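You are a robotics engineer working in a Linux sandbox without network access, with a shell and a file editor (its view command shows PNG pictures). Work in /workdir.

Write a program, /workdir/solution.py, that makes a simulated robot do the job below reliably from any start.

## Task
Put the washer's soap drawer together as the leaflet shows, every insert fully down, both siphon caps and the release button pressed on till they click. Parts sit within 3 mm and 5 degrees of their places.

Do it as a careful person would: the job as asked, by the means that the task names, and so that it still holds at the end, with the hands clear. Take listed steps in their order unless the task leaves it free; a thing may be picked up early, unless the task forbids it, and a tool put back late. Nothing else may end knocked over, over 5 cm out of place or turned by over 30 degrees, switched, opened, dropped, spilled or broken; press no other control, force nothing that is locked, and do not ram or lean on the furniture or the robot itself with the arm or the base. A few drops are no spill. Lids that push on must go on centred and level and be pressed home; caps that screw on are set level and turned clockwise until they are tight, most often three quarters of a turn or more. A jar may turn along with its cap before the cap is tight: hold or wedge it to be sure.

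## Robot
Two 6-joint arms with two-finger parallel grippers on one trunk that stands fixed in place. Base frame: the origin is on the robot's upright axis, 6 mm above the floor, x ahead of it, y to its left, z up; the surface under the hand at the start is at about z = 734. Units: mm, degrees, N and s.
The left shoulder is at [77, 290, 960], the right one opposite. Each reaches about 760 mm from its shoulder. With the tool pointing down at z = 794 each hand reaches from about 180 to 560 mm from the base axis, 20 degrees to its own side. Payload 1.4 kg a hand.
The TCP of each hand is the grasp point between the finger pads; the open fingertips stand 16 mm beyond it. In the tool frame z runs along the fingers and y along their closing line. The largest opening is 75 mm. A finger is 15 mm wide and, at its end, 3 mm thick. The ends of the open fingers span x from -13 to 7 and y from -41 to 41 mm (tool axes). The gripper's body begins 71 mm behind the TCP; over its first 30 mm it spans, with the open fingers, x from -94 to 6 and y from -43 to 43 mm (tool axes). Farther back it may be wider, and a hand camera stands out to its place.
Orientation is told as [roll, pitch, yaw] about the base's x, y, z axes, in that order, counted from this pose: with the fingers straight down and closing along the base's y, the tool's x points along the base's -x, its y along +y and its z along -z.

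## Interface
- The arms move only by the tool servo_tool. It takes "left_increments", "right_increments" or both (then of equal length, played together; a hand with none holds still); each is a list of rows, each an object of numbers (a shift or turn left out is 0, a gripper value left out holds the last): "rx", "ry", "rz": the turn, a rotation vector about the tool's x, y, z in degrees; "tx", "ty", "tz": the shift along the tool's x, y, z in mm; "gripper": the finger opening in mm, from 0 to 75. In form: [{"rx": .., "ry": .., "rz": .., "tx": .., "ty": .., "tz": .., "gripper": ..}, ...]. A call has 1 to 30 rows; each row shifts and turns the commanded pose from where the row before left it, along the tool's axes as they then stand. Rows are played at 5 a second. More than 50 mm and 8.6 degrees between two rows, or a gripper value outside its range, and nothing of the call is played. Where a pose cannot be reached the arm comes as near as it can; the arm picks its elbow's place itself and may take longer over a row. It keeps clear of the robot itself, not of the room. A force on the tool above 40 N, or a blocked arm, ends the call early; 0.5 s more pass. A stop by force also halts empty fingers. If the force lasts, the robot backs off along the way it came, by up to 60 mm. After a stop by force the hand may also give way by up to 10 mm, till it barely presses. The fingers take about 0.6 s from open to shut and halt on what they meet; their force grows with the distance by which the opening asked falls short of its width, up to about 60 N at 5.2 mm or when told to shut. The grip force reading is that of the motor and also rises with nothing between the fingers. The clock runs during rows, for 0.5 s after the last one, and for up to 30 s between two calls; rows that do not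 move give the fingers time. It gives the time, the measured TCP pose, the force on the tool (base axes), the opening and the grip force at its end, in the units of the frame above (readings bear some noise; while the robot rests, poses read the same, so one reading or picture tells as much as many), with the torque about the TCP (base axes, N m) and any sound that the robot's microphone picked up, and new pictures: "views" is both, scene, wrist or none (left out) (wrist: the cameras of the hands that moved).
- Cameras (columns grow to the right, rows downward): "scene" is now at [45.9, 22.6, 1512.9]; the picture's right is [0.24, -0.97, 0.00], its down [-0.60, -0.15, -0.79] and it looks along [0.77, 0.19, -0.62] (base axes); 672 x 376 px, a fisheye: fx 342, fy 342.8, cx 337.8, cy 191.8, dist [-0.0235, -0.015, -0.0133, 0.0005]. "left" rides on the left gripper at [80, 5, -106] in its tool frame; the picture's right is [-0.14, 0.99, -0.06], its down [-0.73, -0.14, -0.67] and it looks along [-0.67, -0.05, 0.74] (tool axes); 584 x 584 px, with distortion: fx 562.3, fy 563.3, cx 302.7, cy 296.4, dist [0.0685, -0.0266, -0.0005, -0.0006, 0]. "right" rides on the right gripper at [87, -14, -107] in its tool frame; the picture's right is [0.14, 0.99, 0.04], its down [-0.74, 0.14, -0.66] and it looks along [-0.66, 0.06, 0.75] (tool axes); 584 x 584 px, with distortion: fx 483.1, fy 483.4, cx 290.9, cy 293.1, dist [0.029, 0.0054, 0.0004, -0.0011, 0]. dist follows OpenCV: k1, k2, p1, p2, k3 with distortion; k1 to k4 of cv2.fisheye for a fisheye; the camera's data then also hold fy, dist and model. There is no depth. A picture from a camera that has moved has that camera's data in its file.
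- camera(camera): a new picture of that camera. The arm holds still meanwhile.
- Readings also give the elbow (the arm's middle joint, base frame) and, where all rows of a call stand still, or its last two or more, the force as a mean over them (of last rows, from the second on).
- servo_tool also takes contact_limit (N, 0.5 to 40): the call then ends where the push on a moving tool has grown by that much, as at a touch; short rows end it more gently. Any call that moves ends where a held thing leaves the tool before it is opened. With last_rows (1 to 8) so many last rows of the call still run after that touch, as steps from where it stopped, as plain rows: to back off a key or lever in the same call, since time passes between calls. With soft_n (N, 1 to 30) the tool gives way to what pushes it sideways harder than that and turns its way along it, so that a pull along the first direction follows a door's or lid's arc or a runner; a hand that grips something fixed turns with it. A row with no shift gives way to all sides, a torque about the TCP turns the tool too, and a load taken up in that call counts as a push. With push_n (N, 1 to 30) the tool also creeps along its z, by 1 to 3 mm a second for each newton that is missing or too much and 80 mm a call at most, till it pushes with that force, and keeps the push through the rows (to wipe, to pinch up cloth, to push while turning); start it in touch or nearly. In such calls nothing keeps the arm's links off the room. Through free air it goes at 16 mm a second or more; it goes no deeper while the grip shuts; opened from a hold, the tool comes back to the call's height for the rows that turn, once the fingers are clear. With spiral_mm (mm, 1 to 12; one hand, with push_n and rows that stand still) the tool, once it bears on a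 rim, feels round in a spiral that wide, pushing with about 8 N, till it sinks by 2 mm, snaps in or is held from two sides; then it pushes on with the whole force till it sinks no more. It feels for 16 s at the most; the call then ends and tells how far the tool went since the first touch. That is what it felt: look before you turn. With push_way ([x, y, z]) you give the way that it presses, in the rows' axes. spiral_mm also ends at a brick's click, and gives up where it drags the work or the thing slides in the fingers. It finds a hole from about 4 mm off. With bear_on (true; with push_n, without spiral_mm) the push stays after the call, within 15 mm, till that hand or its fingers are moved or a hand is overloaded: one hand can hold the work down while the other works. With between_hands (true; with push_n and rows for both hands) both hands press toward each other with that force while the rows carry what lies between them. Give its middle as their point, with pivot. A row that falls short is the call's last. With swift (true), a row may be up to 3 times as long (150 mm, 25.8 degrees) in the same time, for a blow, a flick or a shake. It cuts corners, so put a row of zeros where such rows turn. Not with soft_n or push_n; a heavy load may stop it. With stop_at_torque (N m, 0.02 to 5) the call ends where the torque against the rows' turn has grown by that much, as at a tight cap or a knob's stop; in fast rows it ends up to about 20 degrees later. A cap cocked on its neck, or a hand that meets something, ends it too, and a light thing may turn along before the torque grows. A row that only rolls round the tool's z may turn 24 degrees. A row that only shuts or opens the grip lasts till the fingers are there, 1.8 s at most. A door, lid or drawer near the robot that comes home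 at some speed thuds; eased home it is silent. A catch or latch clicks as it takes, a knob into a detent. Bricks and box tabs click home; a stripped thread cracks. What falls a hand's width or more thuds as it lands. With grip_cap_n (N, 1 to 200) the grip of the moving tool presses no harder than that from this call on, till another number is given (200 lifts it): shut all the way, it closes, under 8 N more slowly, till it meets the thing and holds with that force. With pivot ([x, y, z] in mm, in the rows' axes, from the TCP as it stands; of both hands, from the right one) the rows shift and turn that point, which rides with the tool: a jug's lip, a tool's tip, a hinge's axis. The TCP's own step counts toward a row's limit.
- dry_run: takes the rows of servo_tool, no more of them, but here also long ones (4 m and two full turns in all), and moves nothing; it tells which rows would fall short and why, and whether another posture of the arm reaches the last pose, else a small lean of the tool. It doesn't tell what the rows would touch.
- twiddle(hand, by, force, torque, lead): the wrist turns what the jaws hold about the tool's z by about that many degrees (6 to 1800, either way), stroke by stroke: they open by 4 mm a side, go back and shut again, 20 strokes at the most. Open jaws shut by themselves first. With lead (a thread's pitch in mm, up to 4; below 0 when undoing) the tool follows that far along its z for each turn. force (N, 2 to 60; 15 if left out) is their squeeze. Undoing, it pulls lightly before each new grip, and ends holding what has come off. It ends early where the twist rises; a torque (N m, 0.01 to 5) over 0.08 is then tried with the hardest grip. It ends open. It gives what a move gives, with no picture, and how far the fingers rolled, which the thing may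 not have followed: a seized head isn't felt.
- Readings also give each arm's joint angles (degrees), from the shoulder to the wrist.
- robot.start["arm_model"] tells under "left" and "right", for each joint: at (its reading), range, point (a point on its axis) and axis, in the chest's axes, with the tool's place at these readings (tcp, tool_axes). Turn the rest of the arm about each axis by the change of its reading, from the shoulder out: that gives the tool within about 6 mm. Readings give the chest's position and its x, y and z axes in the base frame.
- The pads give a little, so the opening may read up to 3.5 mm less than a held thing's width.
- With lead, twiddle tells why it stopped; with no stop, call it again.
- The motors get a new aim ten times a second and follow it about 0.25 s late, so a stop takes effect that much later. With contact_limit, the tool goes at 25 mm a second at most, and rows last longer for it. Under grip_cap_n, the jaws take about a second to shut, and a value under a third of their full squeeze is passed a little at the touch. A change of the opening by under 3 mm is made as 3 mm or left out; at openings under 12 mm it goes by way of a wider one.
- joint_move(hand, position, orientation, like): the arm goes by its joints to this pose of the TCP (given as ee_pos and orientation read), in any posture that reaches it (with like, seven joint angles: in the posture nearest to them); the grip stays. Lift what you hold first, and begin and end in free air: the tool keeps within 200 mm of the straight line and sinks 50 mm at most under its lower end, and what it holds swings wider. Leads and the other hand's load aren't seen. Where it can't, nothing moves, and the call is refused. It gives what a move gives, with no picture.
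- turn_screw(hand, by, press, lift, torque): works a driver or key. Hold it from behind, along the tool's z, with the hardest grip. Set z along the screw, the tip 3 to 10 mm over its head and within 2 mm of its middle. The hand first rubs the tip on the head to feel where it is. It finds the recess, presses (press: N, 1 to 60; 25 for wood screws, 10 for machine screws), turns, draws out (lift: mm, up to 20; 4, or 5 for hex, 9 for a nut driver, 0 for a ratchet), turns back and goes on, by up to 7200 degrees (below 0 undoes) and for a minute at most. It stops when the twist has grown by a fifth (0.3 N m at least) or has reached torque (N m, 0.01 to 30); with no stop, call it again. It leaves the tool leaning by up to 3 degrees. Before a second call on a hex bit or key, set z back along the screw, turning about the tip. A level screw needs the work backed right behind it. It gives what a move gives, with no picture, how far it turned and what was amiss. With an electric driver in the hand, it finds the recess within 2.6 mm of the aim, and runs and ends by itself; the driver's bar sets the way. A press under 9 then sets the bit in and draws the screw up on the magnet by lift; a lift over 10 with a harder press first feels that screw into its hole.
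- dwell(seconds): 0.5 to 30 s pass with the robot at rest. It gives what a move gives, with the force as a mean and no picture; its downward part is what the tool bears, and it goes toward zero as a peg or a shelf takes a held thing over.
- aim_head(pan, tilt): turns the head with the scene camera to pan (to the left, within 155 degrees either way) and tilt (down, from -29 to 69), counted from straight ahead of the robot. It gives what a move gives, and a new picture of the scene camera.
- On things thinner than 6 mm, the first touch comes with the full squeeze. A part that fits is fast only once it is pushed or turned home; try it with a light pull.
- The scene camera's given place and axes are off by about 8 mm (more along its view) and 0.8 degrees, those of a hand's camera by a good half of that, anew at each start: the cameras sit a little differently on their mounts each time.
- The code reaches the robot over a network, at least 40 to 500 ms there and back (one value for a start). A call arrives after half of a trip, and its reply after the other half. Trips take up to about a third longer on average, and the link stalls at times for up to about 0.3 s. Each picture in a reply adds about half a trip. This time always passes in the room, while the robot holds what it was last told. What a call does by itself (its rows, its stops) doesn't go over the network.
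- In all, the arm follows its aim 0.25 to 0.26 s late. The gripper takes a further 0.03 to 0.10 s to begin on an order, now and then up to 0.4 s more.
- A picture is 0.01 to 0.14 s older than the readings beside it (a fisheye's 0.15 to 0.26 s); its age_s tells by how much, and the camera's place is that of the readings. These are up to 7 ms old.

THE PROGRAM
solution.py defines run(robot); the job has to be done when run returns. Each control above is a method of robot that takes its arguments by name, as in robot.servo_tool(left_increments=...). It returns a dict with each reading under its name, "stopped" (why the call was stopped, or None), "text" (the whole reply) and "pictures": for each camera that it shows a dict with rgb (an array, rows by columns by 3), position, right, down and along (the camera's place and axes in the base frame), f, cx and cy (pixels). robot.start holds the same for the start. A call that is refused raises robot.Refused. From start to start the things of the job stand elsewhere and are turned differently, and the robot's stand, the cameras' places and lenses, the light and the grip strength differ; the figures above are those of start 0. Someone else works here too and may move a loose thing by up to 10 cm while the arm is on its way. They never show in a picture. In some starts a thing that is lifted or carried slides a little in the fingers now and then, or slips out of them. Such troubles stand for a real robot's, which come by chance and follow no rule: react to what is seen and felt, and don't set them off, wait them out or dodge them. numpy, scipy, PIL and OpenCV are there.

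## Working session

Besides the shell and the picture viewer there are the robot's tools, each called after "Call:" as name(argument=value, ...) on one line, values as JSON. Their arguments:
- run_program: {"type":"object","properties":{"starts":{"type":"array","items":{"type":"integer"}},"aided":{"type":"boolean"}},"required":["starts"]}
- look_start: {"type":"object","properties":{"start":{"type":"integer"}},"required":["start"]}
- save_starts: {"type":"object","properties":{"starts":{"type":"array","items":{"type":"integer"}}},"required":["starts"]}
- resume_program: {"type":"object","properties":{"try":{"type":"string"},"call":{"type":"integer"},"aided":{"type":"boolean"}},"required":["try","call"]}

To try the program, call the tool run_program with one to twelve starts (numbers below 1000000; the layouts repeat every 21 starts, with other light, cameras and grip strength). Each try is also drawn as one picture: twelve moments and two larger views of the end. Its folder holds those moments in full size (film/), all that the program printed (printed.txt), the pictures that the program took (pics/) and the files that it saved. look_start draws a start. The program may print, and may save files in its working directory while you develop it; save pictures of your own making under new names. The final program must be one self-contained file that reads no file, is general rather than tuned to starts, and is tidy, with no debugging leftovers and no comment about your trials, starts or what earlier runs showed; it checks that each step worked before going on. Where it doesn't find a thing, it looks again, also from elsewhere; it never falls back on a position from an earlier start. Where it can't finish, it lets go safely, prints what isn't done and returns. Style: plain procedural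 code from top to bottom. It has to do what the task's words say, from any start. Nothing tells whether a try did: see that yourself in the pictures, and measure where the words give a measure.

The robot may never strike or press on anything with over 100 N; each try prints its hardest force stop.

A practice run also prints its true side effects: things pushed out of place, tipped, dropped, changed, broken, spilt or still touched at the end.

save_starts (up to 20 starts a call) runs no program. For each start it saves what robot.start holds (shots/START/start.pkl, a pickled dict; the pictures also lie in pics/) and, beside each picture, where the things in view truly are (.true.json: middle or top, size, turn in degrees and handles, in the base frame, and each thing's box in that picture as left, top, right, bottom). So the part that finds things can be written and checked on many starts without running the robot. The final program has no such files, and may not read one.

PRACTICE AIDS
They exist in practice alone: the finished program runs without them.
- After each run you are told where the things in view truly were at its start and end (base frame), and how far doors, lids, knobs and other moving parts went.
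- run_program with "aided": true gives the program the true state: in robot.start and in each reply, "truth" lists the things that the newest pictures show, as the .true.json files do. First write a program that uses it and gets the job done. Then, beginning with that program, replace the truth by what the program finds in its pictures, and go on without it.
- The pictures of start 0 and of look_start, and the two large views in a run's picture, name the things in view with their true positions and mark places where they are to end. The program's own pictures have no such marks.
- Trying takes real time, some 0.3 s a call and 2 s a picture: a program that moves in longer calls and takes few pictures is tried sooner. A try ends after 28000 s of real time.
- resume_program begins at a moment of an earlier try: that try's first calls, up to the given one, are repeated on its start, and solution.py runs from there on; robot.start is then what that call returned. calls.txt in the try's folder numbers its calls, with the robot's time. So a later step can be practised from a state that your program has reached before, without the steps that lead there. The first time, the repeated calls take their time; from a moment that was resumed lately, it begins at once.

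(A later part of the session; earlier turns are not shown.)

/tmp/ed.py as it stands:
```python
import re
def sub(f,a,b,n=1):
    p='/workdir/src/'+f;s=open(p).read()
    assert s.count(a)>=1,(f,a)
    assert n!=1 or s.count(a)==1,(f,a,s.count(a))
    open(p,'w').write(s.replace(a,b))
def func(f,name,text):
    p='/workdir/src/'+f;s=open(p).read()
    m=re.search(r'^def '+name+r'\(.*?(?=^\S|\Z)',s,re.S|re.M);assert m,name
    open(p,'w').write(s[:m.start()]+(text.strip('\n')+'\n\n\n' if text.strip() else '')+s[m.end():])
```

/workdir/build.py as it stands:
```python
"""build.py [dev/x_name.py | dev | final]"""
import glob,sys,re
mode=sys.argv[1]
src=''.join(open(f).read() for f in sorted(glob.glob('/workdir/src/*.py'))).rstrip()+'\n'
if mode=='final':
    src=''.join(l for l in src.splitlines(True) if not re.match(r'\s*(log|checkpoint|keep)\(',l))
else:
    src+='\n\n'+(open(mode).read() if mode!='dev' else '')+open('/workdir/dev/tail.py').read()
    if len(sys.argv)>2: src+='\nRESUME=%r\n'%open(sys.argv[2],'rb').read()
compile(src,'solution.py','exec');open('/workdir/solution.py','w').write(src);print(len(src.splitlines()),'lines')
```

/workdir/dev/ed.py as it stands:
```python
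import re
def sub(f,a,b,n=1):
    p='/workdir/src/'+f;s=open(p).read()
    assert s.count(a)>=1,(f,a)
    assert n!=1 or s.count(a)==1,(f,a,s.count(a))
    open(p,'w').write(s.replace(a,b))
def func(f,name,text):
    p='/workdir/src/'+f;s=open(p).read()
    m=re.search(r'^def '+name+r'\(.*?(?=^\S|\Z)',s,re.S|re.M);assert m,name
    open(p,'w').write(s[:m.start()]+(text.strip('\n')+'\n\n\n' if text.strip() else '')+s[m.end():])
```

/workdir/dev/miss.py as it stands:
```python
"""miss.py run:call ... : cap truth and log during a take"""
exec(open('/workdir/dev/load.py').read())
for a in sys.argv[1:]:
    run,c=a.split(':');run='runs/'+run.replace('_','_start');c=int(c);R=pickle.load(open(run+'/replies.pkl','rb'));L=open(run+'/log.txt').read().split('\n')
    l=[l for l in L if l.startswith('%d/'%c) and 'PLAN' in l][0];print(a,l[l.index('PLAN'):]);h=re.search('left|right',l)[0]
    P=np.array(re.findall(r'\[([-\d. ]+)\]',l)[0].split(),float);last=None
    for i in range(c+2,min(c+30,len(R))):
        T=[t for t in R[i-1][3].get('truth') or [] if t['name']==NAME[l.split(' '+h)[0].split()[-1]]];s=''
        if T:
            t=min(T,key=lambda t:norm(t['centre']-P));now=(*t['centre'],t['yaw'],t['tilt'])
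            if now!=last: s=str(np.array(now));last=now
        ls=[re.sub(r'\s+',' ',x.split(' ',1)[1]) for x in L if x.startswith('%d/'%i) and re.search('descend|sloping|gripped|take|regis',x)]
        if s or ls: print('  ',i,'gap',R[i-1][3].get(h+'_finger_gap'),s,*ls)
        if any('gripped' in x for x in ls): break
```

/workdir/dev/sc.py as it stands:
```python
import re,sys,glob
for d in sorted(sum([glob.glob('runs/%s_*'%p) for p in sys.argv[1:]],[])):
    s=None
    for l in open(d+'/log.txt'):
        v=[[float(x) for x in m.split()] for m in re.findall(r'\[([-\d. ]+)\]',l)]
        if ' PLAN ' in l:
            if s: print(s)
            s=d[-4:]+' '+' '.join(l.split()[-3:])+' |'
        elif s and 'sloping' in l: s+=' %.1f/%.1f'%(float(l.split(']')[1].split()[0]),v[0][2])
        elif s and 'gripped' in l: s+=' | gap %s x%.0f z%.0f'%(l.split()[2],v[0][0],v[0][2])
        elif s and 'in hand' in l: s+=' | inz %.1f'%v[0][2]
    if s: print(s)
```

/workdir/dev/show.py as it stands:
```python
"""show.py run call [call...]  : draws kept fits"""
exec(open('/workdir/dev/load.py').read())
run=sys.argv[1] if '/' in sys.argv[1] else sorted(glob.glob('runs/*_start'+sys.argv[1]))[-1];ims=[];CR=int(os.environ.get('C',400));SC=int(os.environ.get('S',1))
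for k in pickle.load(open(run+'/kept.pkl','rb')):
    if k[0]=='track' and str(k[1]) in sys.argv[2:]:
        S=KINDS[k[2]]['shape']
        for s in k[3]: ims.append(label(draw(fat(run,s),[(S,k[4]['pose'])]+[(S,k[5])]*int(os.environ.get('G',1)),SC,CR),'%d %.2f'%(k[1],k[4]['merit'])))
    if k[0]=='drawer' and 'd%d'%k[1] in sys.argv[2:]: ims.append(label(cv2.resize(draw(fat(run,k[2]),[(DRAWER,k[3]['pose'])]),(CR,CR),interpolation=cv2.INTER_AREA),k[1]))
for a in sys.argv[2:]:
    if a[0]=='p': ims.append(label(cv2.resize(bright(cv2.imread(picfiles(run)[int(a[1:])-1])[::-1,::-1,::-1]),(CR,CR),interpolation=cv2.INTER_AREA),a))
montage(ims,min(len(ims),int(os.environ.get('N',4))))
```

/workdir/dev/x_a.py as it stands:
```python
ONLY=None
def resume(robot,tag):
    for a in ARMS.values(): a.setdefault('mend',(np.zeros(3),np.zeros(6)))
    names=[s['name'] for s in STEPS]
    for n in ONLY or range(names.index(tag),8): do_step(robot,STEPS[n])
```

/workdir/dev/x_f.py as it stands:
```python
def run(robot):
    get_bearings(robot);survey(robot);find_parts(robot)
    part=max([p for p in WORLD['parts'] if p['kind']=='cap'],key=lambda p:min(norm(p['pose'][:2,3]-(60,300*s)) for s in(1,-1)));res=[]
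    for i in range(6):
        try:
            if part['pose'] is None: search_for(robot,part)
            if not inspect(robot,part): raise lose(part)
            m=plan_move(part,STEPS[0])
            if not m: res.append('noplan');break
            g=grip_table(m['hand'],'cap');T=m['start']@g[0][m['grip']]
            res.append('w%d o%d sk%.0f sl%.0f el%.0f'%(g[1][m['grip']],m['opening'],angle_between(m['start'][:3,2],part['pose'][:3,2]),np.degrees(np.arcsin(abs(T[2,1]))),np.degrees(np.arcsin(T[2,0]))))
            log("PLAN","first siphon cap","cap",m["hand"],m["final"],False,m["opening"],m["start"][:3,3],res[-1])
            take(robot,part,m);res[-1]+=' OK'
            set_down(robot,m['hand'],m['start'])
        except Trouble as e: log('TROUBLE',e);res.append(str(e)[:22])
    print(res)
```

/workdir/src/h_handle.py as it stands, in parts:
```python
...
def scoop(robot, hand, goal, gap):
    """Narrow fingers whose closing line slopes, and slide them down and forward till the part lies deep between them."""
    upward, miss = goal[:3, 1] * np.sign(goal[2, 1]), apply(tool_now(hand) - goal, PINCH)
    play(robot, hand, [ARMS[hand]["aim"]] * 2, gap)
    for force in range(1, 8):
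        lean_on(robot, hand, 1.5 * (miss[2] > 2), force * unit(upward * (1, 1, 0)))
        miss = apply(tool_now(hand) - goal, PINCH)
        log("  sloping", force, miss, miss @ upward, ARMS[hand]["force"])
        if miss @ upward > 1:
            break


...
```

```bash
cd /workdir && python - <<'EOF'
exec(open('dev/ed.py').read())
sub('h_handle.py','''    for force in range(1, 8):
''','''    for force in (1, 2, 2.6, 3.3, 4.2, 5.3, 6.5):
''')
sub('h_handle.py','''        if miss @ upward > 1:
''','''        if miss @ upward > (1 if force < 2 else -1):
''')
EOF
python build.py dev/x_f.py; python -c "print([(n,n%21) for n in range(6090,6140) if n%21 in (4,8,20)])"
```

```text
2291 lines
[(6094, 4), (6098, 8), (6110, 20), (6115, 4), (6119, 8), (6131, 20), (6136, 4)]
```

Call:
run_program(starts=[6094,6115,6136,6110,6131,6098], aided=true)

```text
start 6094: the program ran to its end; ended at 452 s after 196 calls; force stops 0; side effects: none; picture: runs/037_start6094/film.png
truly, at the start (base frame, mm): grey divider middle [482.0, 218.0, 786.0], turned 96.0 degrees; green liquid gate middle [572.0, 171.0, 786.0], turned 78.0 degrees; yellow strainer middle [409.0, -362.0, 786.0], turned 179.0 degrees; blue grille middle [500.0, -276.0, 767.0], turned 2.0 degrees; front panel middle [494.0, 264.0, 788.0], turned 101.0 degrees; blue siphon cap middle [661.0, 224.0, 763.0], turned 101.0 degrees; blue siphon cap middle [646.0, -205.0, 757.0], turned 8.0 degrees; orange release button middle [359.0, -307.0, 753.0], turned 92.0 degrees; soap drawer middle [484.0, -35.0, 779.0], turned -96.0 degrees; drawer work board middle [525.0, -28.0, 756.0], turned -96.0 degrees
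truly, at the end (base frame, mm): grey divider middle [482.0, 217.0, 786.0], turned 96.0 degrees; green liquid gate middle [572.0, 171.0, 786.0], turned 78.0 degrees; yellow strainer middle [409.0, -362.0, 786.0], turned 179.0 degrees; blue grille middle [500.0, -276.0, 767.0], turned 2.0 degrees; front panel middle [495.0, 264.0, 788.0], turned 101.0 degrees; blue siphon cap middle [653.0, 213.0, 763.0], turned -19.0 degrees; orange release button middle [359.0, -307.0, 753.0], turned 92.0 degrees; drawer work board middle [525.0, -28.0, 756.0], turned -96.0 degrees; soap drawer middle [484.0, -35.0, 779.0], turned -96.0 degrees; soap drawer leaflet middle [776.0, -135.0, 876.0], turned -98.0 degrees
['w16 o42 sk0 sl25 el-5 OK', 'w16 o42 sk0 sl25 el-5 OK', 'w16 o42 sk0 sl25 el-9 OK', 'w16 o42 sk0 sl25 el-9 OK', 'w16 o42 sk0 sl25 el-14 OK', 'w16 o42 sk0 sl25 el-14 OK']
calls 196 pics 31 sim 451 real 554 wait 381 mem 243

start 6115: the program ran to its end; ended at 405 s after 193 calls; force stops 0; side effects: none; picture: runs/037_start6115/film.png
truly, at the start (base frame, mm): grey divider middle [482.0, 218.0, 780.0], turned 96.0 degrees; green liquid gate middle [572.0, 171.0, 780.0], turned 78.0 degrees; yellow strainer middle [409.0, -362.0, 780.0], turned 179.0 degrees; blue grille middle [500.0, -276.0, 760.0], turned 2.0 degrees; front panel middle [494.0, 264.0, 782.0], turned 101.0 degrees; blue siphon cap middle [661.0, 224.0, 757.0], turned 101.0 degrees; blue siphon cap middle [646.0, -205.0, 751.0], turned 8.0 degrees; orange release button middle [359.0, -307.0, 747.0], turned 92.0 degrees; soap drawer middle [484.0, -35.0, 773.0], turned -96.0 degrees; drawer work board middle [525.0, -28.0, 750.0], turned -96.0 degrees
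truly, at the end (base frame, mm): grey divider middle [482.0, 217.0, 780.0], turned 96.0 degrees; green liquid gate middle [572.0, 171.0, 780.0], turned 78.0 degrees; yellow strainer middle [409.0, -362.0, 780.0], turned 179.0 degrees; blue grille middle [500.0, -276.0, 760.0], turned 2.0 degrees; front panel middle [494.0, 264.0, 782.0], turned 101.0 degrees; blue siphon cap middle [651.0, 221.0, 757.0], turned -8.0 degrees; orange release button middle [359.0, -307.0, 747.0], turned 92.0 degrees; drawer work board middle [525.0, -28.0, 750.0], turned -96.0 degrees; soap drawer middle [484.0, -35.0, 773.0], turned -96.0 degrees; soap drawer leaflet middle [776.0, -135.0, 870.0], turned -98.0 degrees
['w16 o42 sk0 sl25 el-0 OK', 'w16 o42 sk0 sl25 el-0 OK', 'w16 o42 sk0 sl25 el0 OK', 'w16 o42 sk0 sl25 el-0 OK', 'w16 o42 sk0 sl25 el-5 OK', 'w16 o42 sk0 sl25 el-0 OK']
calls 193 pics 31 sim 405 real 529 wait 340 mem 243

start 6136: the program ran to its end; ended at 381 s after 162 calls; force stops 0; side effects: none; picture: runs/037_start6136/film.png
truly, at the start (base frame, mm): grey divider middle [482.0, 218.0, 780.0], turned 96.0 degrees; green liquid gate middle [572.0, 171.0, 780.0], turned 78.0 degrees; yellow strainer middle [409.0, -362.0, 780.0], turned 179.0 degrees; blue grille middle [500.0, -276.0, 761.0], turned 2.0 degrees; front panel middle [494.0, 264.0, 782.0], turned 101.0 degrees; blue siphon cap middle [646.0, -205.0, 751.0], turned 8.0 degrees; orange release button middle [359.0, -307.0, 747.0], turned 92.0 degrees; soap drawer middle [484.0, -35.0, 773.0], turned -96.0 degrees; drawer work board middle [525.0, -28.0, 750.0], turned -96.0 degrees
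truly, at the end (base frame, mm): grey divider middle [482.0, 217.0, 780.0], turned 96.0 degrees; green liquid gate middle [572.0, 171.0, 780.0], turned 78.0 degrees; yellow strainer middle [409.0, -362.0, 780.0], turned 179.0 degrees; blue grille middle [500.0, -276.0, 761.0], turned 2.0 degrees; front panel middle [494.0, 264.0, 782.0], turned 101.0 degrees; blue siphon cap middle [695.0, 206.0, 745.0], turned 170.0 degrees; orange release button middle [359.0, -307.0, 747.0], turned 92.0 degrees; drawer work board middle [525.0, -28.0, 750.0], turned -96.0 degrees; soap drawer middle [484.0, -35.0, 773.0], turned -96.0 degrees; soap drawer leaflet middle [776.0, -135.0, 870.0], turned -98.0 degrees
['w16 o42 sk0 sl25 el-0 OK', 'w16 o42 sk0 sl25 el-9', 'the fingers missed the', 'w16 o42 sk0 sl25 el-9 OK', 'w16 o42 sk0 sl25 el-14', 'the fingers missed the', 'w16 o42 sk0 sl25 el-14', 'the cap is not where i', 'w28 o54 sk0 sl0 el-40 OK']
calls 162 pics 31 sim 381 real 481 wait 301 mem 242

start 6110: the program ran to its end; ended at 407 s after 206 calls; force stops 0; side effects: none; picture: runs/037_start6110/film.png
truly, at the start (base frame, mm): grey divider middle [468.0, 116.0, 790.0], turned 101.0 degrees; green liquid gate middle [560.0, 136.0, 790.0], turned 92.0 degrees; yellow strainer middle [382.0, -417.0, 784.0], turned 126.0 degrees; blue grille middle [549.0, -414.0, 771.0], turned 105.0 degrees; front panel middle [563.0, 199.0, 792.0], turned -81.0 degrees; blue siphon cap middle [615.0, -258.0, 767.0], turned 131.0 degrees; orange release button middle [395.0, -220.0, 754.0], turned 180.0 degrees; soap drawer middle [488.0, -98.0, 783.0], turned -88.0 degrees; drawer work board middle [527.0, -85.0, 760.0], turned -88.0 degrees
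truly, at the end (base frame, mm): green liquid gate middle [560.0, 136.0, 790.0], turned 92.0 degrees; yellow strainer middle [382.0, -417.0, 784.0], turned 126.0 degrees; blue grille middle [549.0, -414.0, 771.0], turned 105.0 degrees; front panel middle [563.0, 199.0, 792.0], turned -81.0 degrees; blue siphon cap middle [681.0, 90.0, 755.0], turned 179.0 degrees; orange release button middle [395.0, -220.0, 754.0], turned 180.0 degrees; drawer work board middle [527.0, -85.0, 760.0], turned -88.0 degrees; soap drawer leaflet middle [822.0, -126.0, 880.0], turned -86.0 degrees; soap drawer middle [488.0, -98.0, 783.0], turned -88.0 degrees
['w16 o42 sk28 sl30 el-38 OK', 'w16 o42 sk0 sl30 el-38 OK', 'w16 o42 sk0 sl30 el-38 OK', 'w16 o42 sk0 sl30 el4 OK', 'w16 o42 sk0 sl30 el4 OK', 'w16 o42 sk0 sl30 el4 OK']
calls 206 pics 31 sim 407 real 484 wait 302 mem 243

start 6131: the program ran to its end; ended at 401 s after 201 calls; force stops 0; side effects: none; picture: runs/037_start6131/film.png
truly, at the start (base frame, mm): grey divider middle [468.0, 116.0, 775.0], turned 101.0 degrees; green liquid gate middle [560.0, 136.0, 775.0], turned 92.0 degrees; yellow strainer middle [382.0, -417.0, 769.0], turned 126.0 degrees; blue grille middle [549.0, -414.0, 755.0], turned 105.0 degrees; front panel middle [563.0, 199.0, 777.0], turned -81.0 degrees; blue siphon cap middle [691.0, 96.0, 740.0], turned -148.0 degrees; orange release button middle [395.0, -220.0, 739.0], turned 180.0 degrees; soap drawer middle [488.0, -98.0, 768.0], turned -88.0 degrees; drawer work board middle [527.0, -85.0, 745.0], turned -88.0 degrees
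truly, at the end (base frame, mm): green liquid gate middle [560.0, 136.0, 775.0], turned 92.0 degrees; yellow strainer middle [382.0, -417.0, 769.0], turned 126.0 degrees; blue grille middle [549.0, -414.0, 755.0], turned 105.0 degrees; front panel middle [563.0, 199.0, 777.0], turned -81.0 degrees; blue siphon cap middle [696.0, 91.0, 740.0], turned 0.0 degrees; blue siphon cap middle [615.0, -258.0, 752.0], turned 131.0 degrees; orange release button middle [395.0, -220.0, 739.0], turned 180.0 degrees; drawer work board middle [527.0, -85.0, 745.0], turned -88.0 degrees; soap drawer leaflet middle [822.0, -126.0, 865.0], turned -86.0 degrees; soap drawer middle [488.0, -98.0, 768.0], turned -88.0 degrees
['w16 o42 sk28 sl25 el-44 OK', 'w16 o42 sk0 sl30 el-42 OK', 'w16 o42 sk0 sl30 el-42 OK', 'w16 o42 sk14 sl25 el-44 OK', 'w16 o42 sk0 sl30 el-38 OK', 'w16 o42 sk0 sl30 el-42 OK']
calls 201 pics 31 sim 401 real 481 wait 295 mem 243

start 6098: the program ran to its end; ended at 330 s after 148 calls; force stops 0; side effects: none; picture: runs/037_start6098/film.png
truly, at the start (base frame, mm): grey divider middle [500.0, 60.0, 789.0], turned -84.0 degrees; green liquid gate middle [620.0, 56.0, 789.0], turned 75.0 degrees; yellow strainer middle [416.0, -393.0, 789.0], turned 28.0 degrees; blue grille middle [603.0, -509.0, 769.0], turned -6.0 degrees; front panel middle [594.0, 153.0, 791.0], turned 61.0 degrees; blue siphon cap middle [725.0, -189.0, 753.0], turned 24.0 degrees; orange release button middle [415.0, -452.0, 765.0], turned 21.0 degrees; soap drawer middle [515.0, -190.0, 782.0], turned -96.0 degrees; drawer work board middle [556.0, -183.0, 759.0], turned -96.0 degrees
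truly, at the end (base frame, mm): grey divider middle [500.0, 60.0, 789.0], turned -84.0 degrees; green liquid gate middle [620.0, 56.0, 789.0], turned 75.0 degrees; front panel middle [594.0, 153.0, 791.0], turned 61.0 degrees; blue siphon cap middle [706.0, -132.0, 753.0], turned -141.0 degrees; soap drawer middle [515.0, -190.0, 782.0], turned -96.0 degrees; drawer work board middle [556.0, -183.0, 759.0], turned -96.0 degrees; soap drawer leaflet middle [829.0, -242.0, 878.0], turned -98.0 degrees
['w16 o42 sk0 sl30 el-22 OK', 'w28 o54 sk0 sl0 el-40', 'the fingers missed the', 'w16 o42 sk0 sl25 el-27', 'the cap is not where i', 'w16 o34 sk28 sl25 el-36 OK', 'w16 o28 sk0 sl25 el-31 OK', 'noplan']
calls 148 pics 30 sim 330 real 410 wait 236 mem 243
```

```bash
cd /workdir && python dev/sc.py 037 | grep -v "^6110\|^6131"; grep "PLAN\|TROUBLE" runs/037_start6098/log.txt runs/037_start6136/log.txt | cut -d: -f2 | sed 's/first siphon cap cap//' | cut -c1-110
```

```text
6094 sk0 sl25 el-5 | -5.3/4.6 -3.5/5.2 1.4/5.7 | gap 14.6 x4 z6 | inz 7.1
6094 sk0 sl25 el-5 | -2.5/5.1 0.3/5.5 | gap 14.9 x-2 z5 | inz 6.1
6094 sk0 sl25 el-9 | -1.6/4.9 -1.2/5.0 4.6/5.3 | gap 14.7 x9 z6 | inz 4.1
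6094 sk0 sl25 el-9 | -2.9/5.1 -1.1/5.7 5.8/6.3 | gap 14.6 x6 z6 | inz 7.7
6094 sk0 sl25 el-14 | -1.1/5.6 -0.6/5.7 | gap 14.9 x1 z6 | inz 6.1
6094 sk0 sl25 el-14 | -0.8/4.7 2.2/5.1 | gap 14.9 x1 z5 | inz 6.3
6098 sk0 sl30 el-22 | -2.4/6.5 0.2/6.9 | gap 14.5 x-2 z8 | inz 10.0 | inz 13.9
6098 sk0 sl0 el-40 |
6098 sk0 sl25 el-27 |
6098 sk28 sl25 el-36 | -3.0/5.0 1.1/5.5 | gap 13.6 x1 z7 | inz 10.9
6098 sk0 sl25 el-31 | -1.4/5.3 4.3/6.1 | gap 13.8 x3 z6 | inz 5.6
6115 sk0 sl25 el-0 | -3.9/2.2 -3.4/2.5 0.0/2.5 | gap 15.0 x3 z3 | inz 6.6
6115 sk0 sl25 el-0 | -0.3/3.2 7.4/4.1 | gap 14.5 x7 z4 | inz 4.7
6115 sk0 sl25 el0 | -1.3/3.3 6.7/4.8 | gap 14.8 x8 z5 | inz 7.5
6115 sk0 sl25 el-0 | -0.2/3.2 1.2/3.4 | gap 15.0 x6 z4 | inz 4.8
6115 sk0 sl25 el-5 | 0.1/3.3 0.5/3.5 | gap 15.0 x4 z4 | inz 6.3
6115 sk0 sl25 el-0 | -0.3/3.8 0.1/3.9 | gap 15.0 x2 z4 | inz 5.7
6136 sk0 sl25 el-0 | -4.3/6.5 1.3/7.3 | gap 14.6 x2 z7 | inz 6.9
6136 sk0 sl25 el-9 |
6136 sk0 sl25 el-9 | -0.8/8.0 2.2/8.4 | gap 14.9 x-1 z8 | inz 6.3
6136 sk0 sl25 el-14 | -1.5/8.3 -1.2/8.7 7.2/9.5 | gap 0.0 x10 z12
6136 sk0 sl25 el-14 |
6136 sk0 sl0 el-40 | | gap 27.4 x1 z-0 | inz 1.8
31/14 PLAN  right False False 42.0 [ 707.6 -195.   754.2] w16 o42 sk0 sl30 el-22
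62/17 PLAN  right False False 54.0 [ 693.9 -191.   751.9] w28 o54 sk0 sl0 el-40
76/18 TROUBLE the fingers missed the cap
78/19 PLAN  right False False 42.0 [ 694.5 -188.6  752.5] w16 o42 sk0 sl25 el-27
80/20 TROUBLE the cap is not where it should be
89/24 PLAN  right False False 34.0 [ 695.3 -137.8  754.2] w16 o34 sk28 sl25 el-36
120/27 PLAN  right False False 28.0 [ 691.  -135.1  752.9] w16 o28 sk0 sl25 el-31
31/14 PLAN  left False False 42.0 [669.6 183.4 760.5] w16 o42 sk0 sl25 el-0
62/17 PLAN  left False False 42.0 [672.9 182.8 760.8] w16 o42 sk0 sl25 el-9
76/18 TROUBLE the fingers missed the cap
78/19 PLAN  left False False 42.0 [674.5 183.8 761.3] w16 o42 sk0 sl25 el-9
107/22 PLAN  left False False 42.0 [672.  184.2 760.7] w16 o42 sk0 sl25 el-14
126/23 TROUBLE the fingers missed the cap
128/24 PLAN  left False False 42.0 [675.  171.1 762.8] w16 o42 sk0 sl25 el-14
130/25 TROUBLE the cap is not where it should be
139/29 PLAN  left False False 54.0 [699.9 164.  748.5] w28 o54 sk0 sl0 el-40
```

```bash
cd /workdir && python dev/miss.py 037_6098:62 037_6136:62 | cut -c1-150; tail -12 runs/037_start6098/log.txt | cut -c1-130; python dev/show.py runs/037_start6098 p16 p18 p28 p30
```

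```text
037_6098:62 PLAN first siphon cap cap right False False 54.0 [ 693.9 -191.   751.9] w28 o54 sk0 sl0 el-40
   64 gap None [ 711. -187.  753.   31.   89.]  registered 0.11 42 [-0.2 0. -0.2 0.1 -0. -0. ] take cap 0.65 68 [ 5.6 -2.1 2. -0. -0. 2.1]
   67 gap 54.1   descend [ 0.9 0.5 18.1] 0.7
   70 gap 54.1   descend [ 0.2 0.6 17.4] 0.7
   74 gap 54.1   descend [-3.1 -0.6 15.3] 0.7
   78 gap None   registered 0.73 283 [ 1. 1.5 -3.4 -0.2 0.9 0.1]
   79 gap 42.0 [ 717. -134.  753. -116.   89.]
   80 gap None [ 716. -134.  753. -116.   89.]  registered 0.13 38 [ 0.6 -0.1 0.4 0. 0. -0. ] take cap 0.0 122 [-0.7 0.3 -0.2 -0. -0. 0.1]
   85 gap None   registered 0.61 399 [-1.5 -0.8 1.6 -0.2 0.4 -0.4]
   87 gap None   registered 0.77 167 [ 0.5 -0.1 -1. 0. 0.2 0.1]
   89 gap None   registered 0.64 219 [-0.8 -3.4 3. -0.1 -1.2 -0.2]
   91 gap None   registered 0.13 32 [-0.3 0. -0.4 0. -0. -0. ] take cap 0.62 121 [ 5.4 3.7 0.7 0. 0.1 -2.7]
037_6136:62 PLAN first siphon cap cap left False False 42.0 [672.9 182.8 760.8] w16 o42 sk0 sl25 el-9
   64 gap None [666. 225. 757. -10.  89.]  registered 0.49 42 [ 0.3 1.8 -2.5 0. 0. 0. ] take cap 0.58 113 [-0.1 7.2 0.6 -0. 0. -0.6]
   67 gap 41.5   descend [-3.7 -0.2 7. ] 1.21
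   71 gap 41.5   descend [-1.2 0.4 8. ] 1.21
   74 gap 41.5   descend [ 2.2 -0.9 8.7] 1.21
   78 gap None   registered 0.49 214 [-1. 0.5 1.9 -0.1 -0.3 -0.1]
   80 gap None   registered 0.45 49 [ 0.9 1.3 -3.7 0. 0.1 0.1] take cap 0.53 123 [-2. 6.2 0.4 -0. 0. -0.4]
   83 gap 41.5   descend [-4.9 -0.6 6.4] 0.93
   91 gap 20.4 [666. 225. 757.  -8.  89.]
122/28   registered 0.12 40 [ 0.  -0.   0.1 -0.   0.   0. ]
122/28 take cap 0.7 122 [ 6.3  1.5  1.6 -0.   0.   0. ]
126/28   descend [-0.1 -1.1  3.8] 3.75
133/28   sloping 1 [-2.8 -3.2  5.3] -1.42 [-4.4 -2.3  4. ]
134/28   sloping 2 [2.4 0.  6.1] 4.35 [-2.4 -0.9  1.5]
135/28 gripped 13.8 [ 3.2  0.7  6.2  0.7 -1.5 -0.1]
137/28 lift [ 0.7 -0.4 -2.5]
140/29   registered 0.14 42 [ 0.1 -0.   0.1  0.  -0.  -0. ]
140/29 in hand 1 0.68 93 [ 4.8 -0.1  5.6 -0.   0.6 -0. ]
142/29 down [ 2.2 -0.7  1.   0.  -0.2 -0.3] [-9.3 -4.2  3.5]
148/30   registered 0.66 233 [ 0.2 -0.1  0.3 -0.1 -0.1 -0. ]
148/30 inspect cap 0.66 [-6.9  1.3 -1.7 -0.  -0.   1. ]
```

View /tmp/m.png

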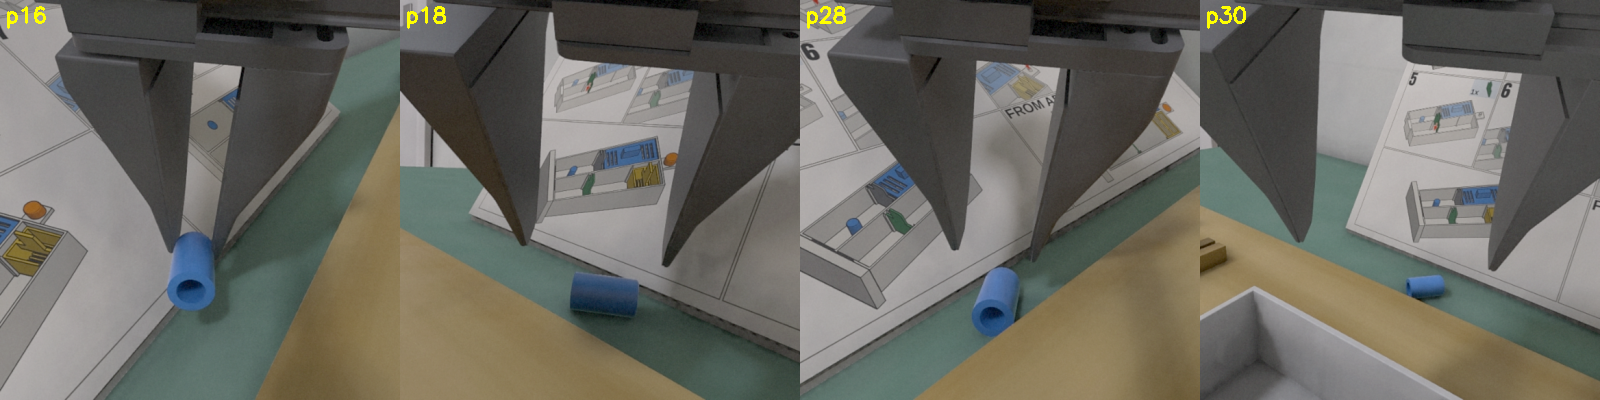

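```bash
cd /workdir && cp -r src /tmp/src_bak11 && python build.py dev/x_a.py
```

```text
2280 lines
```

Call:
run_program(starts=[4015,4016,4019,4022,4023,4024,4025,4026,4027,4028,4029,4030], aided=true)

```text
start 4015: the program ran to its end; ended at 1113 s after 537 calls; force stops 0; side effects: none; picture: runs/038_start4015/film.png
truly, at the start (base frame, mm): grey divider middle [482.0, 218.0, 785.0], turned 96.0 degrees; green liquid gate middle [572.0, 171.0, 785.0], turned 78.0 degrees; yellow strainer middle [409.0, -362.0, 785.0], turned 179.0 degrees; blue grille middle [500.0, -276.0, 766.0], turned 2.0 degrees; front panel middle [494.0, 264.0, 787.0], turned 101.0 degrees; blue siphon cap middle [646.0, -205.0, 756.0], turned 8.0 degrees; orange release button middle [359.0, -307.0, 752.0], turned 92.0 degrees; soap drawer middle [484.0, -35.0, 778.0], turned -96.0 degrees; drawer work board middle [525.0, -28.0, 755.0], turned -96.0 degrees
truly, at the end (base frame, mm): grey divider middle [515.0, -27.0, 789.0], turned 84.0 degrees; green liquid gate middle [459.0, 4.0, 789.0], turned 84.0 degrees; yellow strainer middle [448.0, -105.0, 789.0], turned -96.0 degrees; blue grille middle [509.0, -83.0, 806.0], turned 84.0 degrees; front panel middle [498.0, 96.0, 788.0], turned -96.0 degrees; blue siphon cap middle [520.0, 30.0, 776.0], turned -149.0 degrees; orange release button middle [472.0, -152.0, 797.0], turned 24.0 degrees
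The soap drawer is put together.
calls 537 pics 109 sim 1112 real 1347 wait 889 mem 244

start 4016: the program ran to its end; ended at 1327 s after 777 calls; force stops 0; side effects: none; picture: runs/038_start4016/film.png
truly, at the start (base frame, mm): grey divider middle [460.0, 130.0, 789.0], turned 84.0 degrees; green liquid gate middle [557.0, 160.0, 789.0], turned 95.0 degrees; yellow strainer middle [411.0, -398.0, 782.0], turned 18.0 degrees; blue grille middle [649.0, -397.0, 769.0], turned -136.0 degrees; front panel middle [555.0, 223.0, 791.0], turned -126.0 degrees; blue siphon cap middle [561.0, 116.0, 766.0], turned 145.0 degrees; blue siphon cap middle [670.0, -306.0, 766.0], turned -100.0 degrees; orange release button middle [517.0, -276.0, 765.0], turned -5.0 degrees
truly, at the end (base frame, mm): grey divider middle [524.0, -64.0, 793.0], turned 95.0 degrees; green liquid gate middle [464.0, -44.0, 793.0], turned 95.0 degrees; yellow strainer middle [473.0, -153.0, 793.0], turned 94.0 degrees; blue grille middle [528.0, -120.0, 809.0], turned -85.0 degrees; front panel middle [485.0, 54.0, 792.0], turned -85.0 degrees; blue siphon cap middle [519.0, -6.0, 780.0], turned 54.0 degrees; orange release button middle [505.0, -194.0, 801.0], turned -37.0 degrees
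The soap drawer is put together.
calls 777 pics 180 sim 1327 real 1856 wait 1311 mem 241

start 4019: the program ran to its end; ended at 1149 s after 509 calls; force stops 0; side effects: none; picture: runs/038_start4019/film.png
truly, at the start (base frame, mm): grey divider middle [500.0, 60.0, 779.0], turned -84.0 degrees; green liquid gate middle [620.0, 56.0, 779.0], turned 76.0 degrees; yellow strainer middle [416.0, -393.0, 779.0], turned 28.0 degrees; blue grille middle [603.0, -509.0, 759.0], turned -6.0 degrees; front panel middle [593.0, 154.0, 781.0], turned 61.0 degrees; blue siphon cap middle [528.0, -531.0, 756.0], turned -179.0 degrees; orange release button middle [415.0, -452.0, 755.0], turned 21.0 degrees
truly, at the end (base frame, mm): grey divider middle [546.0, -182.0, 783.0], turned -96.0 degrees; green liquid gate middle [490.0, -151.0, 783.0], turned 84.0 degrees; yellow strainer middle [478.0, -260.0, 783.0], turned 83.0 degrees; blue grille middle [539.0, -238.0, 799.0], turned 84.0 degrees; front panel middle [529.0, -59.0, 782.0], turned -96.0 degrees; orange release button middle [502.0, -306.0, 791.0], turned -110.0 degrees; soap drawer middle [515.0, -190.0, 772.0], turned -96.0 degrees
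The soap drawer is put together.
calls 509 pics 106 sim 1149 real 1400 wait 939 mem 243

start 4022: the program ran to its end; ended at 1333 s after 629 calls; force stops 0; side effects: none; picture: runs/038_start4022/film.png
truly, at the start (base frame, mm): grey divider middle [437.0, 199.0, 790.0], turned 74.0 degrees; green liquid gate middle [537.0, 235.0, 790.0], turned 93.0 degrees; yellow strainer middle [404.0, -360.0, 785.0], turned 78.0 degrees; blue grille middle [537.0, -275.0, 771.0], turned -122.0 degrees; front panel middle [466.0, 303.0, 792.0], turned 110.0 degrees; blue siphon cap middle [509.0, 271.0, 767.0], turned -166.0 degrees; blue siphon cap middle [625.0, -316.0, 767.0], turned 165.0 degrees; orange release button middle [394.0, -253.0, 754.0], turned -94.0 degrees
truly, at the end (base frame, mm): grey divider middle [499.0, 13.0, 794.0], turned 93.0 degrees; green liquid gate middle [439.0, 34.0, 794.0], turned 93.0 degrees; yellow strainer middle [446.0, -75.0, 794.0], turned 93.0 degrees; blue grille middle [503.0, -43.0, 811.0], turned -87.0 degrees; front panel middle [463.0, 131.0, 793.0], turned -87.0 degrees; blue siphon cap middle [496.0, 70.0, 781.0], turned -158.0 degrees; orange release button middle [478.0, -117.0, 802.0], turned -5.0 degrees
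The soap drawer is put together.
calls 629 pics 118 sim 1332 real 1459 wait 996 mem 244

start 4023: the program ran to its end; ended at 831 s after 442 calls; force stops 0; side effects: none; picture: runs/038_start4023/film.png
truly, at the start (base frame, mm): grey divider middle [597.0, 86.0, 773.0], turned -90.0 degrees; green liquid gate middle [498.0, 117.0, 773.0], turned 85.0 degrees; yellow strainer middle [381.0, -276.0, 761.0], turned 85.0 degrees; blue grille middle [540.0, -388.0, 754.0], turned 84.0 degrees; front panel middle [463.0, 228.0, 775.0], turned 173.0 degrees; blue siphon cap middle [629.0, 143.0, 750.0], turned -31.0 degrees; orange release button middle [450.0, -485.0, 737.0], turned 150.0 degrees; soap drawer middle [504.0, -115.0, 766.0], turned -95.0 degrees; drawer work board middle [545.0, -107.0, 743.0], turned -95.0 degrees
truly, at the end (base frame, mm): grey divider middle [535.0, -106.0, 777.0], turned -95.0 degrees; green liquid gate middle [478.0, -77.0, 777.0], turned 85.0 degrees; yellow strainer middle [469.0, -186.0, 777.0], turned 85.0 degrees; blue grille middle [529.0, -162.0, 794.0], turned -95.0 degrees; front panel middle [515.0, 17.0, 776.0], turned -95.0 degrees; blue siphon cap middle [539.0, -48.0, 764.0], turned 98.0 degrees; orange release button middle [495.0, -231.0, 785.0], turned 115.0 degrees
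The soap drawer is put together.
calls 442 pics 96 sim 831 real 1116 wait 699 mem 244

start 4024: the program ran to its end; ended at 1182 s after 573 calls; force stops 0; side effects: none; picture: runs/038_start4024/film.png
truly, at the start (base frame, mm): grey divider middle [455.0, 158.0, 790.0], turned 93.0 degrees; green liquid gate middle [560.0, 164.0, 790.0], turned 94.0 degrees; yellow strainer middle [396.0, -363.0, 778.0], turned 20.0 degrees; blue grille middle [592.0, -337.0, 770.0], turned 3.0 degrees; front panel middle [422.0, 211.0, 792.0], turned -115.0 degrees; blue siphon cap middle [627.0, 192.0, 767.0], turned -166.0 degrees; blue siphon cap middle [579.0, -241.0, 767.0], turned -49.0 degrees; orange release button middle [408.0, -221.0, 754.0], turned 21.0 degrees; soap drawer middle [494.0, -72.0, 783.0], turned -87.0 degrees; drawer work board middle [533.0, -58.0, 760.0], turned -87.0 degrees
truly, at the end (base frame, mm): grey divider middle [522.0, -58.0, 794.0], turned 93.0 degrees; green liquid gate middle [462.0, -37.0, 794.0], turned 93.0 degrees; yellow strainer middle [469.0, -146.0, 794.0], turned 93.0 degrees; blue grille middle [525.0, -114.0, 810.0], turned 94.0 degrees; front panel middle [487.0, 61.0, 793.0], turned -87.0 degrees; blue siphon cap middle [519.0, 0.0, 781.0], turned -155.0 degrees; orange release button middle [500.0, -188.0, 802.0], turned 7.0 degrees
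The soap drawer is put together.
calls 573 pics 113 sim 1182 real 1401 wait 924 mem 241

start 4025: the program ran to its end; ended at 837 s after 459 calls; force stops 0; side effects: none; picture: runs/038_start4025/film.png
truly, at the start (base frame, mm): grey divider middle [542.0, 236.0, 788.0], turned -76.0 degrees; green liquid gate middle [445.0, 232.0, 788.0], turned -86.0 degrees; yellow strainer middle [492.0, -275.0, 788.0], turned 110.0 degrees; blue grille middle [615.0, -260.0, 768.0], turned -140.0 degrees; front panel middle [465.0, 327.0, 790.0], turned -88.0 degrees; blue siphon cap middle [604.0, 275.0, 765.0], turned 38.0 degrees; blue siphon cap middle [545.0, -149.0, 765.0], turned 46.0 degrees; orange release button middle [395.0, -247.0, 752.0], turned -35.0 degrees
truly, at the end (base frame, mm): grey divider middle [502.0, 31.0, 792.0], turned -86.0 degrees; green liquid gate middle [441.0, 51.0, 792.0], turned -86.0 degrees; yellow strainer middle [449.0, -58.0, 792.0], turned 94.0 degrees; blue grille middle [506.0, -26.0, 808.0], turned -86.0 degrees; front panel middle [464.0, 149.0, 791.0], turned -86.0 degrees; blue siphon cap middle [498.0, 88.0, 779.0], turned 47.0 degrees
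The soap drawer is put together.
calls 459 pics 101 sim 837 real 1154 wait 701 mem 244

start 4026: the program ran to its end; ended at 945 s after 492 calls; force stops 0; side effects: none; picture: runs/038_start4026/film.png
truly, at the start (base frame, mm): grey divider middle [425.0, 175.0, 792.0], turned 76.0 degrees; green liquid gate middle [551.0, 131.0, 792.0], turned 77.0 degrees; yellow strainer middle [386.0, -276.0, 792.0], turned 50.0 degrees; blue grille middle [632.0, -384.0, 771.0], turned 1.0 degrees; front panel middle [506.0, 274.0, 794.0], turned 88.0 degrees; blue siphon cap middle [563.0, -88.0, 769.0], turned 179.0 degrees; orange release button middle [454.0, -434.0, 756.0], turned -30.0 degrees; soap drawer middle [461.0, -78.0, 785.0], turned -90.0 degrees; drawer work board middle [501.0, -66.0, 762.0], turned -90.0 degrees
truly, at the end (base frame, mm): grey divider middle [491.0, -67.0, 796.0], turned 90.0 degrees; green liquid gate middle [432.0, -41.0, 796.0], turned 90.0 degrees; yellow strainer middle [432.0, -151.0, 796.0], turned 90.0 degrees; blue grille middle [490.0, -122.0, 813.0], turned 90.0 degrees; front panel middle [461.0, 54.0, 795.0], turned -90.0 degrees; blue siphon cap middle [491.0, -8.0, 783.0], turned 166.0 degrees; orange release button middle [461.0, -194.0, 804.0], turned -60.0 degrees
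The soap drawer is put together.
calls 492 pics 105 sim 945 real 1239 wait 775 mem 243

start 4027: the program ran to its end; ended at 766 s after 420 calls; force stops 0; side effects: none; picture: runs/038_start4027/film.png
truly, at the start (base frame, mm): grey divider middle [454.0, 185.0, 781.0], turned 87.0 degrees; green liquid gate middle [559.0, 179.0, 781.0], turned -93.0 degrees; yellow strainer middle [450.0, -231.0, 781.0], turned 92.0 degrees; blue grille middle [587.0, -369.0, 761.0], turned 42.0 degrees; front panel middle [424.0, 257.0, 783.0], turned -72.0 degrees; blue siphon cap middle [612.0, 32.0, 758.0], turned -154.0 degrees; orange release button middle [390.0, -344.0, 757.0], turned 80.0 degrees
truly, at the end (base frame, mm): grey divider middle [495.0, -38.0, 785.0], turned 87.0 degrees; green liquid gate middle [438.0, -10.0, 785.0], turned -93.0 degrees; yellow strainer middle [433.0, -119.0, 785.0], turned 87.0 degrees; blue grille middle [493.0, -94.0, 801.0], turned 87.0 degrees; front panel middle [473.0, 84.0, 784.0], turned -93.0 degrees; blue siphon cap middle [499.0, 20.0, 772.0], turned 112.0 degrees; orange release button middle [459.0, -164.0, 793.0], turned 23.0 degrees
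The soap drawer is put together.
calls 420 pics 99 sim 766 real 1117 wait 671 mem 244

start 4028: the program ran to its end; ended at 857 s after 471 calls; force stops 0; side effects: none; picture: runs/038_start4028/film.png
truly, at the start (base frame, mm): grey divider middle [444.0, 116.0, 786.0], turned 93.0 degrees; green liquid gate middle [565.0, 148.0, 786.0], turned 95.0 degrees; yellow strainer middle [515.0, -278.0, 786.0], turned -132.0 degrees; blue grille middle [604.0, -393.0, 767.0], turned 167.0 degrees; front panel middle [445.0, 175.0, 788.0], turned -64.0 degrees; blue siphon cap middle [569.0, 108.0, 763.0], turned 84.0 degrees; blue siphon cap middle [516.0, 98.0, 763.0], turned 101.0 degrees; orange release button middle [502.0, -445.0, 750.0], turned 19.0 degrees
truly, at the end (base frame, mm): yellow strainer middle [484.0, -164.0, 790.0], turned -85.0 degrees; blue grille middle [540.0, -130.0, 807.0], turned -85.0 degrees; front panel middle [494.0, 42.0, 789.0], turned -85.0 degrees; blue siphon cap middle [529.0, -17.0, 777.0], turned 58.0 degrees
The soap drawer is put together.
calls 471 pics 95 sim 857 real 1148 wait 702 mem 244

start 4029: the program ran to its end; ended at 246 s after 87 calls; force stops 0; side effects: none; picture: runs/038_start4029/film.png
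truly, at the start (base frame, mm): grey divider middle [445.0, 179.0, 788.0], turned 95.0 degrees; green liquid gate middle [530.0, 228.0, 788.0], turned 109.0 degrees; yellow strainer middle [430.0, -226.0, 788.0], turned -147.0 degrees; blue grille middle [596.0, -203.0, 768.0], turned 79.0 degrees; front panel middle [532.0, 282.0, 790.0], turned -113.0 degrees; blue siphon cap middle [637.0, -105.0, 765.0], turned 122.0 degrees; blue siphon cap middle [545.0, -364.0, 765.0], turned -45.0 degrees; soap drawer middle [485.0, -29.0, 781.0], turned -86.0 degrees; drawer work board middle [524.0, -15.0, 758.0], turned -86.0 degrees
truly, at the end (base frame, mm): grey divider middle [445.0, 179.0, 788.0], turned 95.0 degrees; green liquid gate middle [530.0, 228.0, 788.0], turned 109.0 degrees; yellow strainer middle [430.0, -226.0, 788.0], turned -147.0 degrees; blue grille middle [596.0, -203.0, 768.0], turned 79.0 degrees; front panel middle [532.0, 282.0, 790.0], turned -113.0 degrees; blue siphon cap middle [545.0, -364.0, 765.0], turned -45.0 degrees; orange release button middle [520.0, -297.0, 764.0], turned -178.0 degrees
Stopped because the button is not to be found. Not done: first siphon cap, second siphon cap, divider, grille, liquid gate, strainer, release button, front panel.
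calls 87 pics 40 sim 246 real 496 wait 135 mem 256

start 4030: the program ran to its end; ended at 1006 s after 476 calls; force stops 0; side effects: none; picture: runs/038_start4030/film.png
truly, at the start (base frame, mm): grey divider middle [408.0, 288.0, 785.0], turned 100.0 degrees; green liquid gate middle [515.0, 284.0, 785.0], turned 97.0 degrees; yellow strainer middle [492.0, -152.0, 785.0], turned -175.0 degrees; blue grille middle [562.0, -240.0, 766.0], turned 167.0 degrees; front panel middle [455.0, 319.0, 787.0], turned -100.0 degrees; blue siphon cap middle [592.0, -69.0, 762.0], turned 80.0 degrees; blue siphon cap middle [554.0, -95.0, 762.0], turned 96.0 degrees; orange release button middle [452.0, -297.0, 761.0], turned -43.0 degrees; soap drawer middle [476.0, 46.0, 778.0], turned -83.0 degrees; drawer work board middle [514.0, 62.0, 755.0], turned -83.0 degrees
truly, at the end (base frame, mm): grey divider middle [504.0, 61.0, 789.0], turned 97.0 degrees; green liquid gate middle [443.0, 79.0, 789.0], turned 97.0 degrees; yellow strainer middle [456.0, -30.0, 789.0], turned 97.0 degrees; blue grille middle [511.0, 6.0, 806.0], turned -83.0 degrees; front panel middle [460.0, 177.0, 788.0], turned -83.0 degrees; blue siphon cap middle [497.0, 118.0, 776.0], turned -151.0 degrees
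The soap drawer is put together.
calls 476 pics 97 sim 1005 real 1303 wait 867 mem 244
```

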